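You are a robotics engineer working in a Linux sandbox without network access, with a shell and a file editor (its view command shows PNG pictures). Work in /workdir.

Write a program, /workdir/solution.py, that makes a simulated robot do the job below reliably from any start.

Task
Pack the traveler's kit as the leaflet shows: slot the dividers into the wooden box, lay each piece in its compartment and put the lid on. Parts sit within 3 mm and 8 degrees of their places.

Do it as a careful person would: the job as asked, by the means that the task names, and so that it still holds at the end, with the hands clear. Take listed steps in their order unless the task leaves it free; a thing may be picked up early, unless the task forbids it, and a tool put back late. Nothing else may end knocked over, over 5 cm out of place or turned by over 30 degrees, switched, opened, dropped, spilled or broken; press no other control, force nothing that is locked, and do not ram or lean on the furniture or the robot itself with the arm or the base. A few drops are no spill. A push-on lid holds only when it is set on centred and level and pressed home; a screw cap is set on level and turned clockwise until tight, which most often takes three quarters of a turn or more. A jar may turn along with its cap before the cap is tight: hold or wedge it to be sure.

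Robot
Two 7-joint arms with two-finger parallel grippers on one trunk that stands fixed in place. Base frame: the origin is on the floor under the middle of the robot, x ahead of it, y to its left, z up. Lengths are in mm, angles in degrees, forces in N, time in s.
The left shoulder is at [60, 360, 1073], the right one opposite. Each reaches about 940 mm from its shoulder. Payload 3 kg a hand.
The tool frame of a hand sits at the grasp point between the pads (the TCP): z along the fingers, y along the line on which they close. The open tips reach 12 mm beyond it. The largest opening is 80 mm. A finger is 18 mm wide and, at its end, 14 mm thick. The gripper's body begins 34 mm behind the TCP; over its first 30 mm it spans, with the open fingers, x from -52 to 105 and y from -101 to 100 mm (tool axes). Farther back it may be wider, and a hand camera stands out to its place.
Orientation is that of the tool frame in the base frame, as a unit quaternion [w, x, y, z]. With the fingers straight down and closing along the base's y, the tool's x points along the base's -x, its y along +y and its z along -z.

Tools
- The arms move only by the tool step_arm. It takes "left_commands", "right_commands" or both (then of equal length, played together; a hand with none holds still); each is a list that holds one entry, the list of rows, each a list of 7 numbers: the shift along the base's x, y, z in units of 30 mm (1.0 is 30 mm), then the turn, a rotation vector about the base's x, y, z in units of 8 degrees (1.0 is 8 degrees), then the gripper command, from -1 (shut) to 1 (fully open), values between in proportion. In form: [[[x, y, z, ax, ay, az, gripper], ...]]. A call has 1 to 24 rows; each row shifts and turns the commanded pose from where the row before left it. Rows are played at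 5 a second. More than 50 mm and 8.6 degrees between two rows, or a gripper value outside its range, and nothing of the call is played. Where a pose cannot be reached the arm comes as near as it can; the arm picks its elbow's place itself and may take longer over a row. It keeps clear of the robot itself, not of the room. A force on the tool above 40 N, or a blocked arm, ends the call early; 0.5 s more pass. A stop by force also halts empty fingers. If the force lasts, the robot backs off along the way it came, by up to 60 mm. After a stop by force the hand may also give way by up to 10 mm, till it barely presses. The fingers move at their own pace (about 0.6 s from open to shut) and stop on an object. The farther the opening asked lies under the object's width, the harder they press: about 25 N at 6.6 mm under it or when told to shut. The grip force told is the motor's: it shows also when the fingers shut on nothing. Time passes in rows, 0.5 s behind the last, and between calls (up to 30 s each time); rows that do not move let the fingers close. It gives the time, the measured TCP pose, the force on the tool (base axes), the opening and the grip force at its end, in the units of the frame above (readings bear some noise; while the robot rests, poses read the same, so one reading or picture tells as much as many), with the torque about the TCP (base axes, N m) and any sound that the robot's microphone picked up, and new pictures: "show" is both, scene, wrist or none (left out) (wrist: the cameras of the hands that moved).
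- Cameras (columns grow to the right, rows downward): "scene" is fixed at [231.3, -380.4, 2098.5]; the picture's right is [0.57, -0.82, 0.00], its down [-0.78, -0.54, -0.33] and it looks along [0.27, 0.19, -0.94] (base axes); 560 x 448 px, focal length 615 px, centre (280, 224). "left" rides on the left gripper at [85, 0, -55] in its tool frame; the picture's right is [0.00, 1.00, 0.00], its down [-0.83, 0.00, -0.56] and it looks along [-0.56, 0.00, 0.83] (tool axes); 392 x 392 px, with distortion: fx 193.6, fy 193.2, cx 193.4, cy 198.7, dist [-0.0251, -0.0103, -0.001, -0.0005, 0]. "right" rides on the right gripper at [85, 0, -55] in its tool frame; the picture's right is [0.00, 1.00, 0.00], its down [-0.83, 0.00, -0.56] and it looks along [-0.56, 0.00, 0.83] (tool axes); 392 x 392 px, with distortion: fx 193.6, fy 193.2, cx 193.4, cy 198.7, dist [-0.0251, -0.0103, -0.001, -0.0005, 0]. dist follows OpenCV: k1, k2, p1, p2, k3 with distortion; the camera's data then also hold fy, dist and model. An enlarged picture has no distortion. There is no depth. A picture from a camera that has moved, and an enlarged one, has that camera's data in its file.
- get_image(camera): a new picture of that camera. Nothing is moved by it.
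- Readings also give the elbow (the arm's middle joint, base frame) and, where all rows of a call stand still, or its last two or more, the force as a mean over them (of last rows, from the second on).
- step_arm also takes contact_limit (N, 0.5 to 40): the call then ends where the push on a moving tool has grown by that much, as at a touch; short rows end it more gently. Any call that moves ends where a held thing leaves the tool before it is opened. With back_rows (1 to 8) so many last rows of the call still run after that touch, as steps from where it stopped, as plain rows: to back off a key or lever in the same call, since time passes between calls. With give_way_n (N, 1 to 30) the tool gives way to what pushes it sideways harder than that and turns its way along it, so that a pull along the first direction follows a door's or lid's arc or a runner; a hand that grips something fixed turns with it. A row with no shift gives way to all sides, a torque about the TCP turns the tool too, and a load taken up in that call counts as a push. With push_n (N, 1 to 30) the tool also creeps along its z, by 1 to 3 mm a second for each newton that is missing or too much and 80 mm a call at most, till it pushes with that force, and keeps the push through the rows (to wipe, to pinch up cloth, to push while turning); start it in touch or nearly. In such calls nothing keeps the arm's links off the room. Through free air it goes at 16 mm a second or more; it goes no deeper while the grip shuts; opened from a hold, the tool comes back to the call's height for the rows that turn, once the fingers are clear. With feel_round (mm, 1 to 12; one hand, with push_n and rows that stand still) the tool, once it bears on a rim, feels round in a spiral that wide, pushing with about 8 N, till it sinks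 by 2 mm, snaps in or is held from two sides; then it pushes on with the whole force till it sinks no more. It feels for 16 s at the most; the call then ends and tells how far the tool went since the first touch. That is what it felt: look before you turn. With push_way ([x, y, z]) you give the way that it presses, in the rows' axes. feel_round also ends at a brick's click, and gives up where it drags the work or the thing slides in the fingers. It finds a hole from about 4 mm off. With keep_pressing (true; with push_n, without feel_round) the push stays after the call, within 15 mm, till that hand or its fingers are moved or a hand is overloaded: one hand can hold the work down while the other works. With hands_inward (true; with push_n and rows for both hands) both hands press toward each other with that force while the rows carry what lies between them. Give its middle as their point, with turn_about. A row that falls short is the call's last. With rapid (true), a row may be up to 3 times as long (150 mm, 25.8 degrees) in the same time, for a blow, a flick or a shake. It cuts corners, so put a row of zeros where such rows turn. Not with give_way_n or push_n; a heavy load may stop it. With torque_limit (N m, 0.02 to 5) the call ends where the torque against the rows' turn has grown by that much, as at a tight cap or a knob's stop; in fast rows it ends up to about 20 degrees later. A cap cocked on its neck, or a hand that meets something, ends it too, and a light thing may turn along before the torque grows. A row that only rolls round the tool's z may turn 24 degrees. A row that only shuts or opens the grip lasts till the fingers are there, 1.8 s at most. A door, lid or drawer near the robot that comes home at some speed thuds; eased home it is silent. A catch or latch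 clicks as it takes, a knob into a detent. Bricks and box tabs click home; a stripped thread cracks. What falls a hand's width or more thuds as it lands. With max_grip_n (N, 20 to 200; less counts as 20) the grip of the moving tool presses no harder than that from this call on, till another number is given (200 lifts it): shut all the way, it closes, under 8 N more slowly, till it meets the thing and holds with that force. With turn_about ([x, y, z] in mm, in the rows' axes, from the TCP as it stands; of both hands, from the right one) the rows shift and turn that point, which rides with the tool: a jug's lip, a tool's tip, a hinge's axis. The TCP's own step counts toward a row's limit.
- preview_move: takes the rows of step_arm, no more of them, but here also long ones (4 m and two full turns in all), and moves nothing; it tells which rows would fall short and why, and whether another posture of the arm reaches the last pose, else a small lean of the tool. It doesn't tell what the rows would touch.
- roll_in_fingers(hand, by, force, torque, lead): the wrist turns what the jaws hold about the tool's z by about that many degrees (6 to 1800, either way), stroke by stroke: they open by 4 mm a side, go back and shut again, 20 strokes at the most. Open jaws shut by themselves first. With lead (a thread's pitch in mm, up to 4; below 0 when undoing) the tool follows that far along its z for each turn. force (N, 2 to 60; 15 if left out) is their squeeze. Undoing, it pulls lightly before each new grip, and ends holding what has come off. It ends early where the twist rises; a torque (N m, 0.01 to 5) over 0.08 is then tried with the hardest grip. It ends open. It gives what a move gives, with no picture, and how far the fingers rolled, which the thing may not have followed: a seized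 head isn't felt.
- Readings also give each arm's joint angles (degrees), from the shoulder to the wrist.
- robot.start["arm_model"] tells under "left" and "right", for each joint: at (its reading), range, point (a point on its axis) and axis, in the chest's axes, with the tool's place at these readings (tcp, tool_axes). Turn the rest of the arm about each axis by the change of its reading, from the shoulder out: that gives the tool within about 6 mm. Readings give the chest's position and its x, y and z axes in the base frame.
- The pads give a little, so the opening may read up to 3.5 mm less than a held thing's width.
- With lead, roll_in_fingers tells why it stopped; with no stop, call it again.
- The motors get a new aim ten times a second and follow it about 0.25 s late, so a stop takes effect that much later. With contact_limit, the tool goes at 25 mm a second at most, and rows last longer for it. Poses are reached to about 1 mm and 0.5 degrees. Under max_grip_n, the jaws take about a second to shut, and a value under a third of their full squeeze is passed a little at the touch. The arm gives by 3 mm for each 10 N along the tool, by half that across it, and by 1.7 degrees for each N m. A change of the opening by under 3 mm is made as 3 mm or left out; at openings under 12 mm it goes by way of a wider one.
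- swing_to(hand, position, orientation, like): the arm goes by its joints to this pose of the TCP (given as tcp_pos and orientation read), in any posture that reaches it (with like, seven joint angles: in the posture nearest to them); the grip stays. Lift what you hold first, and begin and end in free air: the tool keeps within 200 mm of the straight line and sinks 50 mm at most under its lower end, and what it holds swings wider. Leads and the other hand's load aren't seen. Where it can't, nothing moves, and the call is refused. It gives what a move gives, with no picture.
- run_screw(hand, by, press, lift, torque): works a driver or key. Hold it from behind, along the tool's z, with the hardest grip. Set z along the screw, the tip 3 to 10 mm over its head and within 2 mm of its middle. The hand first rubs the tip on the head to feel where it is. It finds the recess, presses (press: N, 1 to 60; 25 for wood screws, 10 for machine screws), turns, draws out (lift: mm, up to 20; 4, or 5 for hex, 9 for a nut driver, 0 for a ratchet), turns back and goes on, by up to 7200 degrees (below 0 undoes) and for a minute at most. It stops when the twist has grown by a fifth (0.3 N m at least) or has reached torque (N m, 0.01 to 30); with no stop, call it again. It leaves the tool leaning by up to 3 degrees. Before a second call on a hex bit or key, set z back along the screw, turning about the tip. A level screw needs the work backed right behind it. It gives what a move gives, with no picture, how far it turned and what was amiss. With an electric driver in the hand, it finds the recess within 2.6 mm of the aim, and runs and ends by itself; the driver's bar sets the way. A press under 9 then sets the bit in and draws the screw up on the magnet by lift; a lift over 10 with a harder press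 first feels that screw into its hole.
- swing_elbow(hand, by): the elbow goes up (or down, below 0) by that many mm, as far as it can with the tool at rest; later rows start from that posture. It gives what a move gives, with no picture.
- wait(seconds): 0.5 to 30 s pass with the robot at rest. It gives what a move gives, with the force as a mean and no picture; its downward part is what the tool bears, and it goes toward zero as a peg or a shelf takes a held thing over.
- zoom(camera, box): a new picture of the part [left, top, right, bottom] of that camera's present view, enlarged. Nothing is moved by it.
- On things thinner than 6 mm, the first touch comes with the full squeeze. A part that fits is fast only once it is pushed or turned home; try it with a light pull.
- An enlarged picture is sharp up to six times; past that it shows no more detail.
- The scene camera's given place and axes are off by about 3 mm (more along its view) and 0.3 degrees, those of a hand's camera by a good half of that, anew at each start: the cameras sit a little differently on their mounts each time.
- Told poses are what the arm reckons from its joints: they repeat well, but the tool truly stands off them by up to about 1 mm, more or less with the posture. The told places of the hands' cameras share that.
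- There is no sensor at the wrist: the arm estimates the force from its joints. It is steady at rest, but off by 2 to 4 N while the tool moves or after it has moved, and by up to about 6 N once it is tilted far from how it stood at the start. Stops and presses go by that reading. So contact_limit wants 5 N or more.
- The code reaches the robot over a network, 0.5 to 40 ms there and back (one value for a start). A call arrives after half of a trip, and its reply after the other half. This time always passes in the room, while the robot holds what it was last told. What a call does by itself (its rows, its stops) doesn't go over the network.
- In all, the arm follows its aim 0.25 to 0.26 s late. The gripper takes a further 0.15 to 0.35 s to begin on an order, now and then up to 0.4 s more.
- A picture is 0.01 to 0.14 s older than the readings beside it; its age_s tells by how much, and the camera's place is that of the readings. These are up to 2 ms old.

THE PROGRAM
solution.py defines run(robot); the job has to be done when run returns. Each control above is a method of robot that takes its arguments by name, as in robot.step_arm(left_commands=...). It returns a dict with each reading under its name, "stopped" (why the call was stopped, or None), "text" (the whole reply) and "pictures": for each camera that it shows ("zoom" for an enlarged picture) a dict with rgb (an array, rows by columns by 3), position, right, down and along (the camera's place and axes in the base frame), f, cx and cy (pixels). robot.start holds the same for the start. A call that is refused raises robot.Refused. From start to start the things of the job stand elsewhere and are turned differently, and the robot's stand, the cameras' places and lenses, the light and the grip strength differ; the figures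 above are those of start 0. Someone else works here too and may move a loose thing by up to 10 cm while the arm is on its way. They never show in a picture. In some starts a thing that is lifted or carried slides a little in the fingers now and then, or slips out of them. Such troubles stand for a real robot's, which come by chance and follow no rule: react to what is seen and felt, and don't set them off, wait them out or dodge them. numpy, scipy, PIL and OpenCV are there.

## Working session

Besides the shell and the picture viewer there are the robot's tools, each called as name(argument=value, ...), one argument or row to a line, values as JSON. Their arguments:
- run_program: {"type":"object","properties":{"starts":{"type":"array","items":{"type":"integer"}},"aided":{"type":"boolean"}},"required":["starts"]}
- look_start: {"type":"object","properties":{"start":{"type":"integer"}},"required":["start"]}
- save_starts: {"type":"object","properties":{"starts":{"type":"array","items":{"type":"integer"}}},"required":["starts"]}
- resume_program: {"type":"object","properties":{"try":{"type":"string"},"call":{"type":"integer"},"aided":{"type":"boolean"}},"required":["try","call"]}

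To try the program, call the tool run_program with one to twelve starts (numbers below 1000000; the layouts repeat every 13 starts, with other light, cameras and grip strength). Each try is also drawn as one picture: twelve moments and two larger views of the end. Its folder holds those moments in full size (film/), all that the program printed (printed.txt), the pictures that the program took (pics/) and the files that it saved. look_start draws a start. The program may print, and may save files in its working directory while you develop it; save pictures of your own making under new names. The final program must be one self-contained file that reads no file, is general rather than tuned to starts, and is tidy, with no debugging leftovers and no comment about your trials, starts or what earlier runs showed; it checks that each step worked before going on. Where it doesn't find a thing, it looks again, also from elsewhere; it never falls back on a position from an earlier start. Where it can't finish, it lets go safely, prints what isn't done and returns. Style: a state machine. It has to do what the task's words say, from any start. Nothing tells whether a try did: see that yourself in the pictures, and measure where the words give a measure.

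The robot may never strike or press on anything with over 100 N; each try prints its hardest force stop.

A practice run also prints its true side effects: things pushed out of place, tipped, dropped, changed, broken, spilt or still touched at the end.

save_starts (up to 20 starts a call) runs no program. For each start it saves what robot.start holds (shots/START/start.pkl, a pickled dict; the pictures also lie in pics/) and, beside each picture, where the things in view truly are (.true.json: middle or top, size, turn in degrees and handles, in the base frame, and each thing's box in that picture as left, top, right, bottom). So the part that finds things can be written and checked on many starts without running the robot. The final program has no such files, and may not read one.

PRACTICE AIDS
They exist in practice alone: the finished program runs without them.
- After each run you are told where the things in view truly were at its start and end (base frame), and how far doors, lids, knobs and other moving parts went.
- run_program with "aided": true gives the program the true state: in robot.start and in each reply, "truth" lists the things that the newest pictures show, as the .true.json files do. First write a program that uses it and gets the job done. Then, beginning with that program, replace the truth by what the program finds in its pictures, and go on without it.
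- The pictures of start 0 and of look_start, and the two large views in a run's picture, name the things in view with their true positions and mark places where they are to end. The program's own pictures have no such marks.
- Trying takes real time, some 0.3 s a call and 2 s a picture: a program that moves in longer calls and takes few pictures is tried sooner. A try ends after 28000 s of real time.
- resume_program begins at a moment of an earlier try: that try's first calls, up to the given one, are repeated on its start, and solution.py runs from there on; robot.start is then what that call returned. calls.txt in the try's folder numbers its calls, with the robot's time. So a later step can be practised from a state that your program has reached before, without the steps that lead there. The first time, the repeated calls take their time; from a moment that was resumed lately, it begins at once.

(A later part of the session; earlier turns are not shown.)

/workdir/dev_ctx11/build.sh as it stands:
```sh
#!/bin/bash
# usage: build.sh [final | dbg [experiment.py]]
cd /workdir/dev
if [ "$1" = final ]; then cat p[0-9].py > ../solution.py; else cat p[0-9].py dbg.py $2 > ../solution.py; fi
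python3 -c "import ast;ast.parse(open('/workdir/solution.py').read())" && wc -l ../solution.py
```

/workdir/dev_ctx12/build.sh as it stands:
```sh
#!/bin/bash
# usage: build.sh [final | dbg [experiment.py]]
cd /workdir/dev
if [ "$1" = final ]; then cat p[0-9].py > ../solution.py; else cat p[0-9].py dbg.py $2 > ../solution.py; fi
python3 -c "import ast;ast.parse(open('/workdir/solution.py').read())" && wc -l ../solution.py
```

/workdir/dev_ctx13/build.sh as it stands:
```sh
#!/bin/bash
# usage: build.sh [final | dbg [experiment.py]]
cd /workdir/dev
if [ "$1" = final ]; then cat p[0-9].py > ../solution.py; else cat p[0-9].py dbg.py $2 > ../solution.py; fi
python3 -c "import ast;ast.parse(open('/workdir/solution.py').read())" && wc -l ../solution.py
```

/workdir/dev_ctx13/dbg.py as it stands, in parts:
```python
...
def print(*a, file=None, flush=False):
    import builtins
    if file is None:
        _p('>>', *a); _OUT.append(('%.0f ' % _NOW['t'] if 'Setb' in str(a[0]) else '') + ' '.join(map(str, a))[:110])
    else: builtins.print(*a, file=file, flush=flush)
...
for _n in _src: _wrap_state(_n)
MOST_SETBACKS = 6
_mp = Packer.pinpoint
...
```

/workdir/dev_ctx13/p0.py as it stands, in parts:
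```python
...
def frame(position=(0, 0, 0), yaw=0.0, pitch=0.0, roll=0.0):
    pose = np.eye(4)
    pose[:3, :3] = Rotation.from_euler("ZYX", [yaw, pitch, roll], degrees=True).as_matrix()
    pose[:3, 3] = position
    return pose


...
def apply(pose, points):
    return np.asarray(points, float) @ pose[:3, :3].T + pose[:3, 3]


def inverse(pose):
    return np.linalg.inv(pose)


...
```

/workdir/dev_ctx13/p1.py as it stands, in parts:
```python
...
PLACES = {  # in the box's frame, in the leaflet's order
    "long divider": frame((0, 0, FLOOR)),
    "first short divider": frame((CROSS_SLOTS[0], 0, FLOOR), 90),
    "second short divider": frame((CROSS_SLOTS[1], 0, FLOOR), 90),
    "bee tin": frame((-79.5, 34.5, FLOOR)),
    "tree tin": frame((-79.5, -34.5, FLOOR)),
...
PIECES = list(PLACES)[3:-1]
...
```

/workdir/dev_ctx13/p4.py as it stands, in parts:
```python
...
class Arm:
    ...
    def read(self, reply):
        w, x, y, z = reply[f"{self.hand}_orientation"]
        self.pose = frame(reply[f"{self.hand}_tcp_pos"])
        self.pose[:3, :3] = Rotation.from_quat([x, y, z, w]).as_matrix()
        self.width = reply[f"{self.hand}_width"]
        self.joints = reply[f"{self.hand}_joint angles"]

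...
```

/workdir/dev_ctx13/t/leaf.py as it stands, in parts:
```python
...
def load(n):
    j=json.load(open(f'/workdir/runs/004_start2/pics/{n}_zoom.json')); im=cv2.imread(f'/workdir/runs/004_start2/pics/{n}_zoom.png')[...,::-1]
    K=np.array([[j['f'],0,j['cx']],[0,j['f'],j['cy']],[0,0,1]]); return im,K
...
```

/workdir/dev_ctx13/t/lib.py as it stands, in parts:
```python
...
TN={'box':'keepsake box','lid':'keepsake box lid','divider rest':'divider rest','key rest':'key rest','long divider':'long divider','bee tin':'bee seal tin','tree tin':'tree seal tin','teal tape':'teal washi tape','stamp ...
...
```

```bash
cd /workdir; cat dev/p1.py | sed -n 95,175p; grep -n "def dragging" -A32 dev/p3.py; grep -n "HOLDS" -B1 -A6 dev/p3.py | head -60
```

```text
    bow = disc(1) * [15.4, 18] + [30.1, 0]
    hole = disc(1)[::-1] * [9.2, 12.2] + [30.1, 0]
    shaft, bit = rim(oblong(49, 3.9, -13.4), 2.2, 1.2), rim(oblong(6.8, 5.8, -31.1, -4.9), 4, 1)
    edges = np.vstack([shaft[shaft[:, 6] < 0.5], bit[bit[:, 7] < 0.5], rim(bow, 2.2, 1), rim(hole, 2.2, 1)])
    patches = [(oblong(92, 30), "wood", -1), (oblong(76, 5), "wood", 1), (bow, "wood", 1), (hole, "wood", -1)]
    return Kind((76, 18, 4.5), edges, 2.2, patches, turn=360, golden=True,
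                blocks=[block(76, 5, 4.5), block(16, 19, 4, 30.1), block(8, 7, 4.5, -31, -5)])


FLOOR, RIB_TOP, RIM, LIP = 5.0, 26.0, 40.0, 6.0
CROSS_SLOTS = (-45.0, 24.0)
WALLS = [block(237, 6, RIM, 0, 70.5), block(237, 6, RIM, 0, -70.5),
         block(6, 147, RIM, 115.5), block(6, 147, RIM, -115.5)]
RIBS = [block(12, 5, RIB_TOP, x, y) for x in CROSS_SLOTS for y in (-65, 65)]
RIBS += [block(5, 12, RIB_TOP, x) for x in (-110, 110)]
KNOB, KNOB_TOP = 22.0, 32.0

KINDS = {
    "box": Kind((237, 147, RIM),
                np.vstack([rim(oblong(237, 147), RIM, 4), rim(oblong(225, 135), RIM, 4, side=-1),
                           rim(oblong(225, 135), FLOOR, 7, side=-1, face=-1), rim(oblong(237, 147), 0, 7, face=-1)]),
                20, [(oblong(275, 185), "red", -1), (oblong(222, 132), "red", 1.4)],
                blocks=[*WALLS, *RIBS, block(237, 147, FLOOR)],
                marks=[grid(span(x - 8, x + 8, 0.5), [y], [RIB_TOP]) for x in CROSS_SLOTS for y in (-64.5, 64.5)]),
    "lid": Kind((237, 147, 11), np.vstack([rim(oblong(237, 147), 11, 4), rim(oblong(214, 124), 11, 4)]),
                11, [(oblong(262, 172), "wood", -0.5), (oblong(237, 147), "wood", 1), (oblong(214, 124), "wood", -0.5),
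                     (oblong(214, 124), "white", 0.5)],
                blocks=[block(237, 147, 11), block(KNOB, KNOB, KNOB_TOP)]),
    "divider rest": Kind((110, 100, 12),
                         np.vstack([rim(oblong(110, 100), 4, 3), rim(oblong(12, 100, -40), 12, 3),
                                    rim(oblong(12, 100, 40), 12, 3)]),
                         8, [(oblong(140, 130), "wood", -1), (oblong(110, 100), "wood", 1.2)],
                         blocks=[block(110, 100, 4), block(12, 100, 12, -40), block(12, 100, 12, 40)]),
    "key rest": Kind((70, 32, 11),
                     np.vstack([rim(oblong(70, 32), 3, 2), rim(oblong(8, 31, -27), 11, 2),
                                rim(oblong(8, 31, 27), 11, 2)]),
                     7, [(oblong(92, 52), "wood", -1), (oblong(70, 32), "wood", 1)],
                     blocks=[block(70, 32, 3), block(8, 32, 11, -27), block(8, 32, 11, 27)]),
    "long divider": divider(224, CROSS_SLOTS),
    "first short divider": divider(134),
    "second short divider": divider(134),
    "bee tin": tin("wood"),
    "tree tin": tin("green"),
    "teal tape": tape("teal"),
    "stamp box": flat_piece((46, 33, 15.7), "blue", [rim(oblong(19.1, 25.1, x), 16, 2) for x in (-10.6, 10.6)],
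                            [(oblong(39, 24), "blue", -0.3)]),
    "pink tickets": flat_piece((63.6, 31.6, 16), "pink", marks=[grid([x], span(-8, 8, 0.4), [16]) for x in (-24, -23)]),
    "manila tags": flat_piece((70, 35, 14.7), "yellow", marks=[grid([-27], span(-7, 7, 0.4), [15])]),
    "red tape": tape("red"),
    "key": key(),
}

PLACES = {  # in the box's frame, in the leaflet's order
    "long divider": frame((0, 0, FLOOR)),
    "first short divider": frame((CROSS_SLOTS[0], 0, FLOOR), 90),
    "second short divider": frame((CROSS_SLOTS[1], 0, FLOOR), 90),
    "bee tin": frame((-79.5, 34.5, FLOOR)),
    "tree tin": frame((-79.5, -34.5, FLOOR)),
    "teal tape": frame((-10.5, 34.5, FLOOR)),
    "stamp box": frame((-10.5, -34.5, FLOOR)),
    "pink tickets": frame((69, 34.5, FLOOR)),
    "manila tags": frame((69, -34.5, FLOOR)),
    "red tape": frame((-10.5, 34.5, FLOOR + 15)),
    "key": frame((69, -34.5, FLOOR + 14.7)),
    "lid": frame((0, 0, RIM - LIP)),
}
DIVIDERS = list(PLACES)[:3]
PIECES = list(PLACES)[3:-1]
NOTCHES = {name: [(x, 17) for x in CROSS_SLOTS] if name == "long divider" else [(0, 5)] for name in DIVIDERS}
LIES_ON = {"red tape": "teal tape", "key": "manila tags"}



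def lies_flat(pose):
    """Whether a divider at this pose lies or leans on a face rather than standing on its edge."""
    return abs(pose[2, 1]) > 0.5


def upper_face(pose):
    """The middle of a flat divider's upper face, in its own frame and with z pointing out of it."""
    return frame((0, 1.5 * np.sign(pose[2, 1]), 11), roll=-90 * np.sign(pose[2, 1]))
290:    def dragging(self, name, goals, finger=0):
291-        """The best way to draw a piece by its top, with the fingertips, to one of the goals, or None.
292-
293-        With finger 1 or -1 only that one presses on it, and the hand stays off to the side.
294-        """
295-        pose = self.poses[name]
296-        astride = name == LIES_ON["key"] and inside(self.poses["box"], self.poses.get("key", frame()))
297-        others = self.without(name, *["key"] * astride)
298-        opening = 60 if finger else 20 if astride or "tin" in name else 14
299-        tips = finger * (opening / 2 + np.array([0, 14])) if finger else (-21, 21)
300-        yaws = np.arange(0, 360, 180 if astride else 15)
301-        ways = (0, -45, -90, -135) if pose[1, 3] < self.wall + 70 else (0,)  # outwards, or round towards the wall
302-        yaws, tilts, ways, leads = grid(yaws, np.arange(0, 41, 5), ways, (0, 4, 8)).T
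303-        takes = tool_poses((0, 0, 0), yaw_of(pose) + yaws)
304-        outwards = tilts[:, None] * heading(bearing("right", pose[:3, 3]) + ways - 90)
305-        takes[:, :3, :3] = rotation_matrix(outwards) @ takes[:, :3, :3]
306-        corners = grid([-9, 9], tips, [TIP]) @ takes[:, :3, :3].transpose(0, 2, 1)
307-        lowest = corners[..., 2:] < corners[..., 2:].min(1, keepdims=True) + 1
308-        takes[:, :3, 3] = apply(pose, (0, 0, KINDS[name].size[2])) - (corners * lowest).sum(1) / lowest.sum(1)
309-        takes[:, :3, 3] += leads[:, None] * unit((goals[0] - pose)[:3, 3] * (1, 1, 0))  # towards the open
310-        return others.drawing(pose, goals, takes, tilts / 12 + leads / 4, opening)
311-
312-    def hooking(self, name, goals, opening):
313-        """The best way to draw a tape to one of the goals with a leaning finger hooked into its hole, or None."""
314-        pose = self.poses[name]
315-        yaws, tilts, signs, sides = grid(np.arange(0, 360, 5), np.arange(25, 46, 3), (-1, 1), (-1, 1)).T
316-        takes = tool_poses(apply(pose, (0, 0, KINDS[name].size[2] - HOOK)), yaws, signs * tilts)
317-        takes[:, :3, 3] += sides[:, None] * (opening / 2 + 7) * takes[:, :3, 1]
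318-        return self.without(name).drawing(pose, goals, takes, tilts / 12, opening)
319-
320-    def drawing(self, start, goals, takes, cost, opening):
321-        """The cheapest of these poses of the right hand from which it can take a piece along to one of the goals."""
322-        cost = cost + self.effort("right", takes, opening)
13-
14:HOLDS = {  # how far the fingertips reach down from a thing's top, and how far over its place it is let go
15-    "bee tin": (9, 10), "tree tin": (9, 10), "teal tape": (7, 6), "red tape": (8, 1),
16-    "stamp box": (6, 9), "pink tickets": (6, 9), "manila tags": (6, 12), "key": (7, 5),
17-    **{name: (11, 0) for name in DIVIDERS},
18-}
19-
20-
--
520-        return tool_poses((0, 0, KNOB_TOP - 16), yaws, tilts), KNOB + 16
521:    tip = height - HOLDS[name][0]
522-    if name in DIVIDERS:
523-        yaws, tilts = grid((0, 180), (0, -6, 6, -12, -18)).T
524-        return tool_poses(heading(yaws) * (86 - length / 2) + (0, 0, tip), yaws, tilts), 16
525-    if KINDS[name].round:
526-        return tool_poses((0, 0, tip), (45, 135, 225, 315)), length + 10
527-    return tool_poses((1 if name == "key" else 0, 0, tip), (0, 180)), 14 if name == "key" else width + 10
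```

```bash
cd /workdir; cat > dev/t/finaloff.py <<'E'
import glob,re,pickle,numpy as np,collections
exec(open('/workdir/dev/t/lib.py').read())
rows=collections.defaultdict(list)
for d in sorted(glob.glob('/workdir/runs/04[2-9]*')+glob.glob('/workdir/runs/05[0-4]*')):
    try: T=open(d+'/log.txt').read(); L=pickle.load(open(d+'/log.pkl','rb'))
    except Exception: continue
    last={}; cnt=collections.Counter()
    for m in re.finditer(r'^ *([\d.]+) +off (.*?) \[(.*?)\] ([-\d.]+) lean',T,re.M):
        last[m[2]]=(float(m[1]),np.array(m[3].split(),float),float(m[4])); cnt[m[2]]+=1
    if 'STATE verify_lid' not in T: continue
    for n,(t,o,y) in last.items():
        if n not in PIECES: continue
        p=min(L['pics'],key=lambda p:abs(p['t']-t)); tr={x['name']:x for x in p['truth'] or [] if 'size' in x}
        if TN[n] not in tr or 'keepsake box' not in tr: continue
        b=tr['keepsake box']; q=apply(inverse(frame(b['centre'],b['yaw'])),tr[TN[n]]['centre'])[:2]-PLACES[n][:2,3]-((1.2,1.0) if n=='key' else (0,0))
        rows[n].append([*o[:2],*q,cnt[n]])
        if np.hypot(*q)>2.2 or np.hypot(*o[:2])>1.8: print(d[14:],n,'seen',o[:2],round(np.hypot(*o[:2]),1),'true',q.round(1),round(np.hypot(*q),1),'n',cnt[n])
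for n,a in rows.items():
    a=np.array(a); e=a[:,:2]-a[:,2:4]
    print(n.ljust(13),len(a),'seen mean',a[:,:2].mean(0).round(1),'true mean',a[:,2:4].mean(0).round(1),'sd',a[:,2:4].std(0).round(1),'err mean',e.mean(0).round(2),'sd',e.std(0).round(2))
E
OMP_NUM_THREADS=1 python3 dev/t/finaloff.py; python3 -c "
import pickle;L=pickle.load(open('/workdir/runs/054_start45/log.pkl','rb'));print([p['truth'] for p in L['pics']][100][0])"
```

```text
053_start179 tree tin seen [ 0.6 -1.7] 1.8 true [ 0.9 -2.1] 2.2 n 2
053_start199 bee tin seen [-0.5 -1.8] 1.9 true [ 0.9 -1.9] 2.1 n 2
054_start137 bee tin seen [ 1.  -1.1] 1.5 true [ 1.5 -1.7] 2.3 n 2
bee tin       16 seen mean [-0.  -0.1] true mean [ 0.4 -0.6] sd [0.8 0.9] err mean [-0.41  0.48] sd [0.55 0.46]
tree tin      16 seen mean [ 0.2 -0.1] true mean [ 0.7 -0.4] sd [0.8 1. ] err mean [-0.57  0.21] sd [0.64 0.59]
teal tape     16 seen mean [-0.1  0.1] true mean [ 0.2 -0.1] sd [0.7 0.7] err mean [-0.31  0.12] sd [0.41 0.47]
stamp box     16 seen mean [-0.1  0.2] true mean [0.3 0.1] sd [0.6 0.5] err mean [-0.32  0.1 ] sd [0.55 0.33]
pink tickets  16 seen mean [ 0.4 -0.1] true mean [0.6 0. ] sd [0.6 0.6] err mean [-0.15 -0.1 ] sd [0.37 0.61]
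manila tags   16 seen mean [0.4 0.4] true mean [0.4 0.5] sd [0.6 0.6] err mean [-0.05 -0.07] sd [0.44 0.62]
red tape      16 seen mean [-0. -0.] true mean [ 0.1 -0.2] sd [0.7 0.5] err mean [-0.16  0.22] sd [0.43 0.42]
key           16 seen mean [-0.1  0.4] true mean [-0.1  0.3] sd [0.9 0.8] err mean [0.02 0.03] sd [0.58 0.51]
{'name': 'keepsake box', 'centre': [750.0, -195.0, 760.0], 'size': [237.0, 147.0, 40.0], 'yaw': -100.0, 'tilt': 0, 'foot_top_z': [740.0, 780.0]}
```

```bash
cd /workdir; cat > dev/t/vbias.py <<'E'
import glob,re,pickle,numpy as np,collections
exec(open('/workdir/dev/t/lib.py').read())
rows=collections.defaultdict(list); DV=collections.defaultdict(list)
for d in sorted(glob.glob('/workdir/runs/04[2-9]*')+glob.glob('/workdir/runs/05[0-4]*')):
    try: L=pickle.load(open(d+'/log.pkl','rb'))
    except Exception: continue
    F=L['fits']
    for i,f in enumerate(F):
        if f['kind']!='ident' or f['name'] not in PIECES or i<2 or F[i-1]['name']!='box' or F[i-2]['name']!='box' or f['q']<.5: continue
        close=F[i-1]; full=max([g for g in F[max(i-4,0):i-1] if g['name']=='box' and g['views']==F[i-2]['views']],key=lambda g:g['q'])
        if close['views']==full['views']: continue
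        p=L['pics'][f['views'][0]]; tr={x['name']:x for x in p['truth'] or [] if 'size' in x}; n=f['name']
        if TN[n] not in tr or 'keepsake box' not in tr: continue
        b=tr['keepsake box']; B=frame(b['centre'],full['out'][0,0]*0+b['yaw'])
        q=apply(inverse(B),tr[TN[n]]['centre'])[:2]-((1.2,1.0) if n=='key' else (0,0))
        e=[(inverse(g['out'])@f['out'])[:2,3]-q for g in(full,close)]
        if np.abs(e).max()<3: rows[n].append([*e[0],*e[1],np.sign(np.sin(np.radians(b['yaw'])))])
    p=[p for p in L['pics'] if p['truth']]
    if p:
        T=[x for x in p[-1]['truth'] if 'size' in x]; b=[x for x in T if x['name']=='keepsake box']
        for x in T:
            if b and 'divider' in x['name'] and 'rest' not in x['name']:
                q=apply(inverse(frame(b[0]['centre'],b[0]['yaw'])),x['centre'])[:2]
                if abs(q[1])<3: DV[x['name'],int(np.sign(q[0])) if 'short' in x['name'] else 0].append(q)
for n,a in rows.items():
    a=np.array(a)
    for s in(-1,1):
        c=a[a[:,4]==s]
        if len(c): print(n.ljust(13),s,len(c),'full',c[:,:2].mean(0).round(2),c[:,:2].std(0).round(2),'close',c[:,2:4].mean(0).round(2),c[:,2:4].std(0).round(2))
for k,v in DV.items(): print(k,len(v),np.mean(v,0).round(2),np.std(v,0).round(2))
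E
OMP_NUM_THREADS=1 python3 dev/t/vbias.py; sed -n 1,94p dev/p1.py
```

```text
bee tin       -1 28 full [-0.24  0.44] [0.44 0.53] close [-0.4   0.49] [0.42 0.55]
bee tin       1 14 full [0.   0.05] [0.93 0.35] close [-0.44  0.13] [0.66 0.34]
tree tin      -1 28 full [-0.36  0.29] [0.54 0.54] close [-0.58  0.22] [0.56 0.52]
tree tin      1 8 full [-0.5  -0.42] [0.49 0.59] close [-0.64 -0.48] [0.45 0.63]
teal tape     -1 13 full [-0.03  0.2 ] [0.37 0.39] close [-0.28  0.11] [0.37 0.48]
teal tape     1 4 full [-0.45  0.17] [0.5  0.34] close [-0.56  0.18] [0.52 0.36]
stamp box     -1 27 full [-0.02  0.17] [0.5  0.43] close [-0.29  0.08] [0.49 0.45]
stamp box     1 8 full [-0.68 -0.1 ] [0.46 0.51] close [-0.7   0.01] [0.48 0.57]
pink tickets  -1 26 full [-0.27 -0.04] [0.42 0.59] close [-0.19 -0.05] [0.42 0.64]
pink tickets  1 8 full [-0.42  0.15] [0.39 0.68] close [-0.27  0.19] [0.4  0.66]
manila tags   -1 26 full [-0.12 -0.05] [0.47 0.55] close [-0.08 -0.08] [0.48 0.58]
manila tags   1 8 full [-0.35 -0.19] [0.28 0.75] close [-0.16  0.18] [0.3  0.78]
red tape      -1 27 full [0.12 0.23] [0.37 0.38] close [-0.1   0.28] [0.41 0.38]
red tape      1 8 full [-0.7  -0.15] [0.38 0.42] close [-0.67 -0.07] [0.27 0.38]
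key           -1 13 full [0.17 0.  ] [0.48 0.42] close [ 0.15 -0.01] [0.43 0.47]
key           1 4 full [-0.61 -0.4 ] [0.65 0.55] close [-0.42  0.01] [0.65 0.6 ]
('long divider', 0) 33 [-2.57 -0.23] [14.22  0.61]
('short divider', -1) 31 [-44.91  -0.05] [0.39 0.45]
('short divider', 1) 28 [24.05 -0.06] [0.46 0.49]

# ------------------------------------------------------------------------------- the things

def rim(outline, z, step, side=1, face=1):
    """Edge points round an outline, as rows of point, tangent and the normals of the two faces there.

    side is 1 for an outer wall and -1 for an inner one; face is 1 for a top edge and -1 for a foot.
    """
    legs = np.roll(outline, -1, axis=0) - outline
    ends = np.concatenate([[0], np.cumsum(np.linalg.norm(legs, axis=1))])
    if len(outline) == 4:
        way = np.concatenate([np.linspace(a, b, 2 * max(int((b - a) / step), 4) + 1)[1::2]
                              for a, b in zip(ends, ends[1:])])
    else:
        way = np.arange(step / 2, ends[-1], step)
    leg = np.searchsorted(ends, way) - 1
    tangents = unit(legs[leg])
    points = outline[leg] + tangents * (way - ends[leg])[:, None]
    return np.hstack([at_height(points, z), at_height(tangents, 0),
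                      at_height(side * tangents[:, ::-1] * [1, -1], 0), at_height(0 * points, face)])


def prism(outline, height, step):
    """The edges of a body that stands on this outline."""
    edges = [rim(outline, height, step), rim(outline, 0, 2 * step, face=-1)]
    if len(outline) == 4:
        edges += [[[x, y, z, *UP, np.sign(x), 0, 0, 0, np.sign(y), 0]]
                  for x, y in outline for z in np.linspace(2, height - 2, 6)]
    return np.vstack(edges)


def block(length, width, top, x=0.0, y=0.0, bottom=0.0):
    return x, y, length, width, bottom, top


@dataclass
class Kind:
    """What a thing looks like.

    patches: (outline, colour, weight) in the plane at the height face; each is painted over those before.
    turn: the turn after which the patches repeat, 0 for a round thing.
    marks: lines of points across a detail that tells one end from the other.
    golden: whether it glints, so that its edges are told by their yellow alone.
    """
    size: tuple
    edges: np.ndarray
    face: float
    patches: list
    turn: float = 180.0
    round: bool = False
    blocks: list = None
    marks: list = ()
    golden: bool = False

    def __post_init__(self):
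        self.blocks = self.blocks or [block(*self.size)]

    def outline(self, margin=0.0):
        length, width = self.size[0] + 2 * margin, self.size[1] + 2 * margin
        return disc(length) if self.round else oblong(length, width)


def flat_piece(size, colour, edges=(), patches=(), marks=()):
    outline = oblong(*size[:2])
    return Kind(size, np.vstack([prism(outline, size[2], 1.5), *edges]), size[2],
                [(oblong(size[0] + 18, size[1] + 18), colour, -1), (outline, colour, 1), *patches], marks=marks)


def tape(colour):
    edges = np.vstack([prism(disc(35.2), 15, 1.2), rim(disc(25), 15, 1.2, side=-1)])
    patches = [(disc(52), colour, -1), (disc(35), colour, 1.2), (disc(22), colour, -0.4)]
    return Kind((35, 35, 15), edges, 15, patches, turn=0, round=True)


SEAL = np.interp(np.arange(360), np.arange(0, 360, 6), [  # a wax seal's radius, degree by degree
    174, 174, 173, 170, 168, 166, 165, 164, 164, 164, 164, 164, 163, 162, 161, 161, 161, 162, 163, 166,
    168, 170, 171, 171, 169, 167, 163, 160, 157, 155, 156, 162, 170, 177, 179, 174, 169, 166, 164, 164,
    164, 164, 165, 166, 167, 168, 167, 167, 165, 163, 160, 158, 157, 157, 158, 161, 164, 168, 171, 173,
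], period=360) / 10


def tin(colour):
    seal = heading(np.arange(0, 360, 6))[:, :2] * SEAL[::6, None]
    edges = np.vstack([prism(disc(39.7), 12.5, 1.5), rim(seal, 14, 0.8)])
    return Kind((40, 40, 16), edges, 14, [(disc(50), colour, -1.3), (disc(32), colour, 1)], turn=0, round=True)


def divider(length, notches=()):
    patches = [(oblong(length + 14, 20), "wood", -1), (oblong(length, 5), "wood", 1)]
    return Kind((length, 3, 22), prism(oblong(length, 3), 22, 1.5), 22, patches,
                marks=[grid(span(x - 5, x + 5, 0.4), [0], [22]) for x in notches])


def key():
```

```bash
cd /workdir; sed -i 's/^MOST_SETBACKS = 6/MOST_SETBACKS = 10/' dev/dbg.py; dev/build.sh dbg
```

```text
2419 ../solution.py
```

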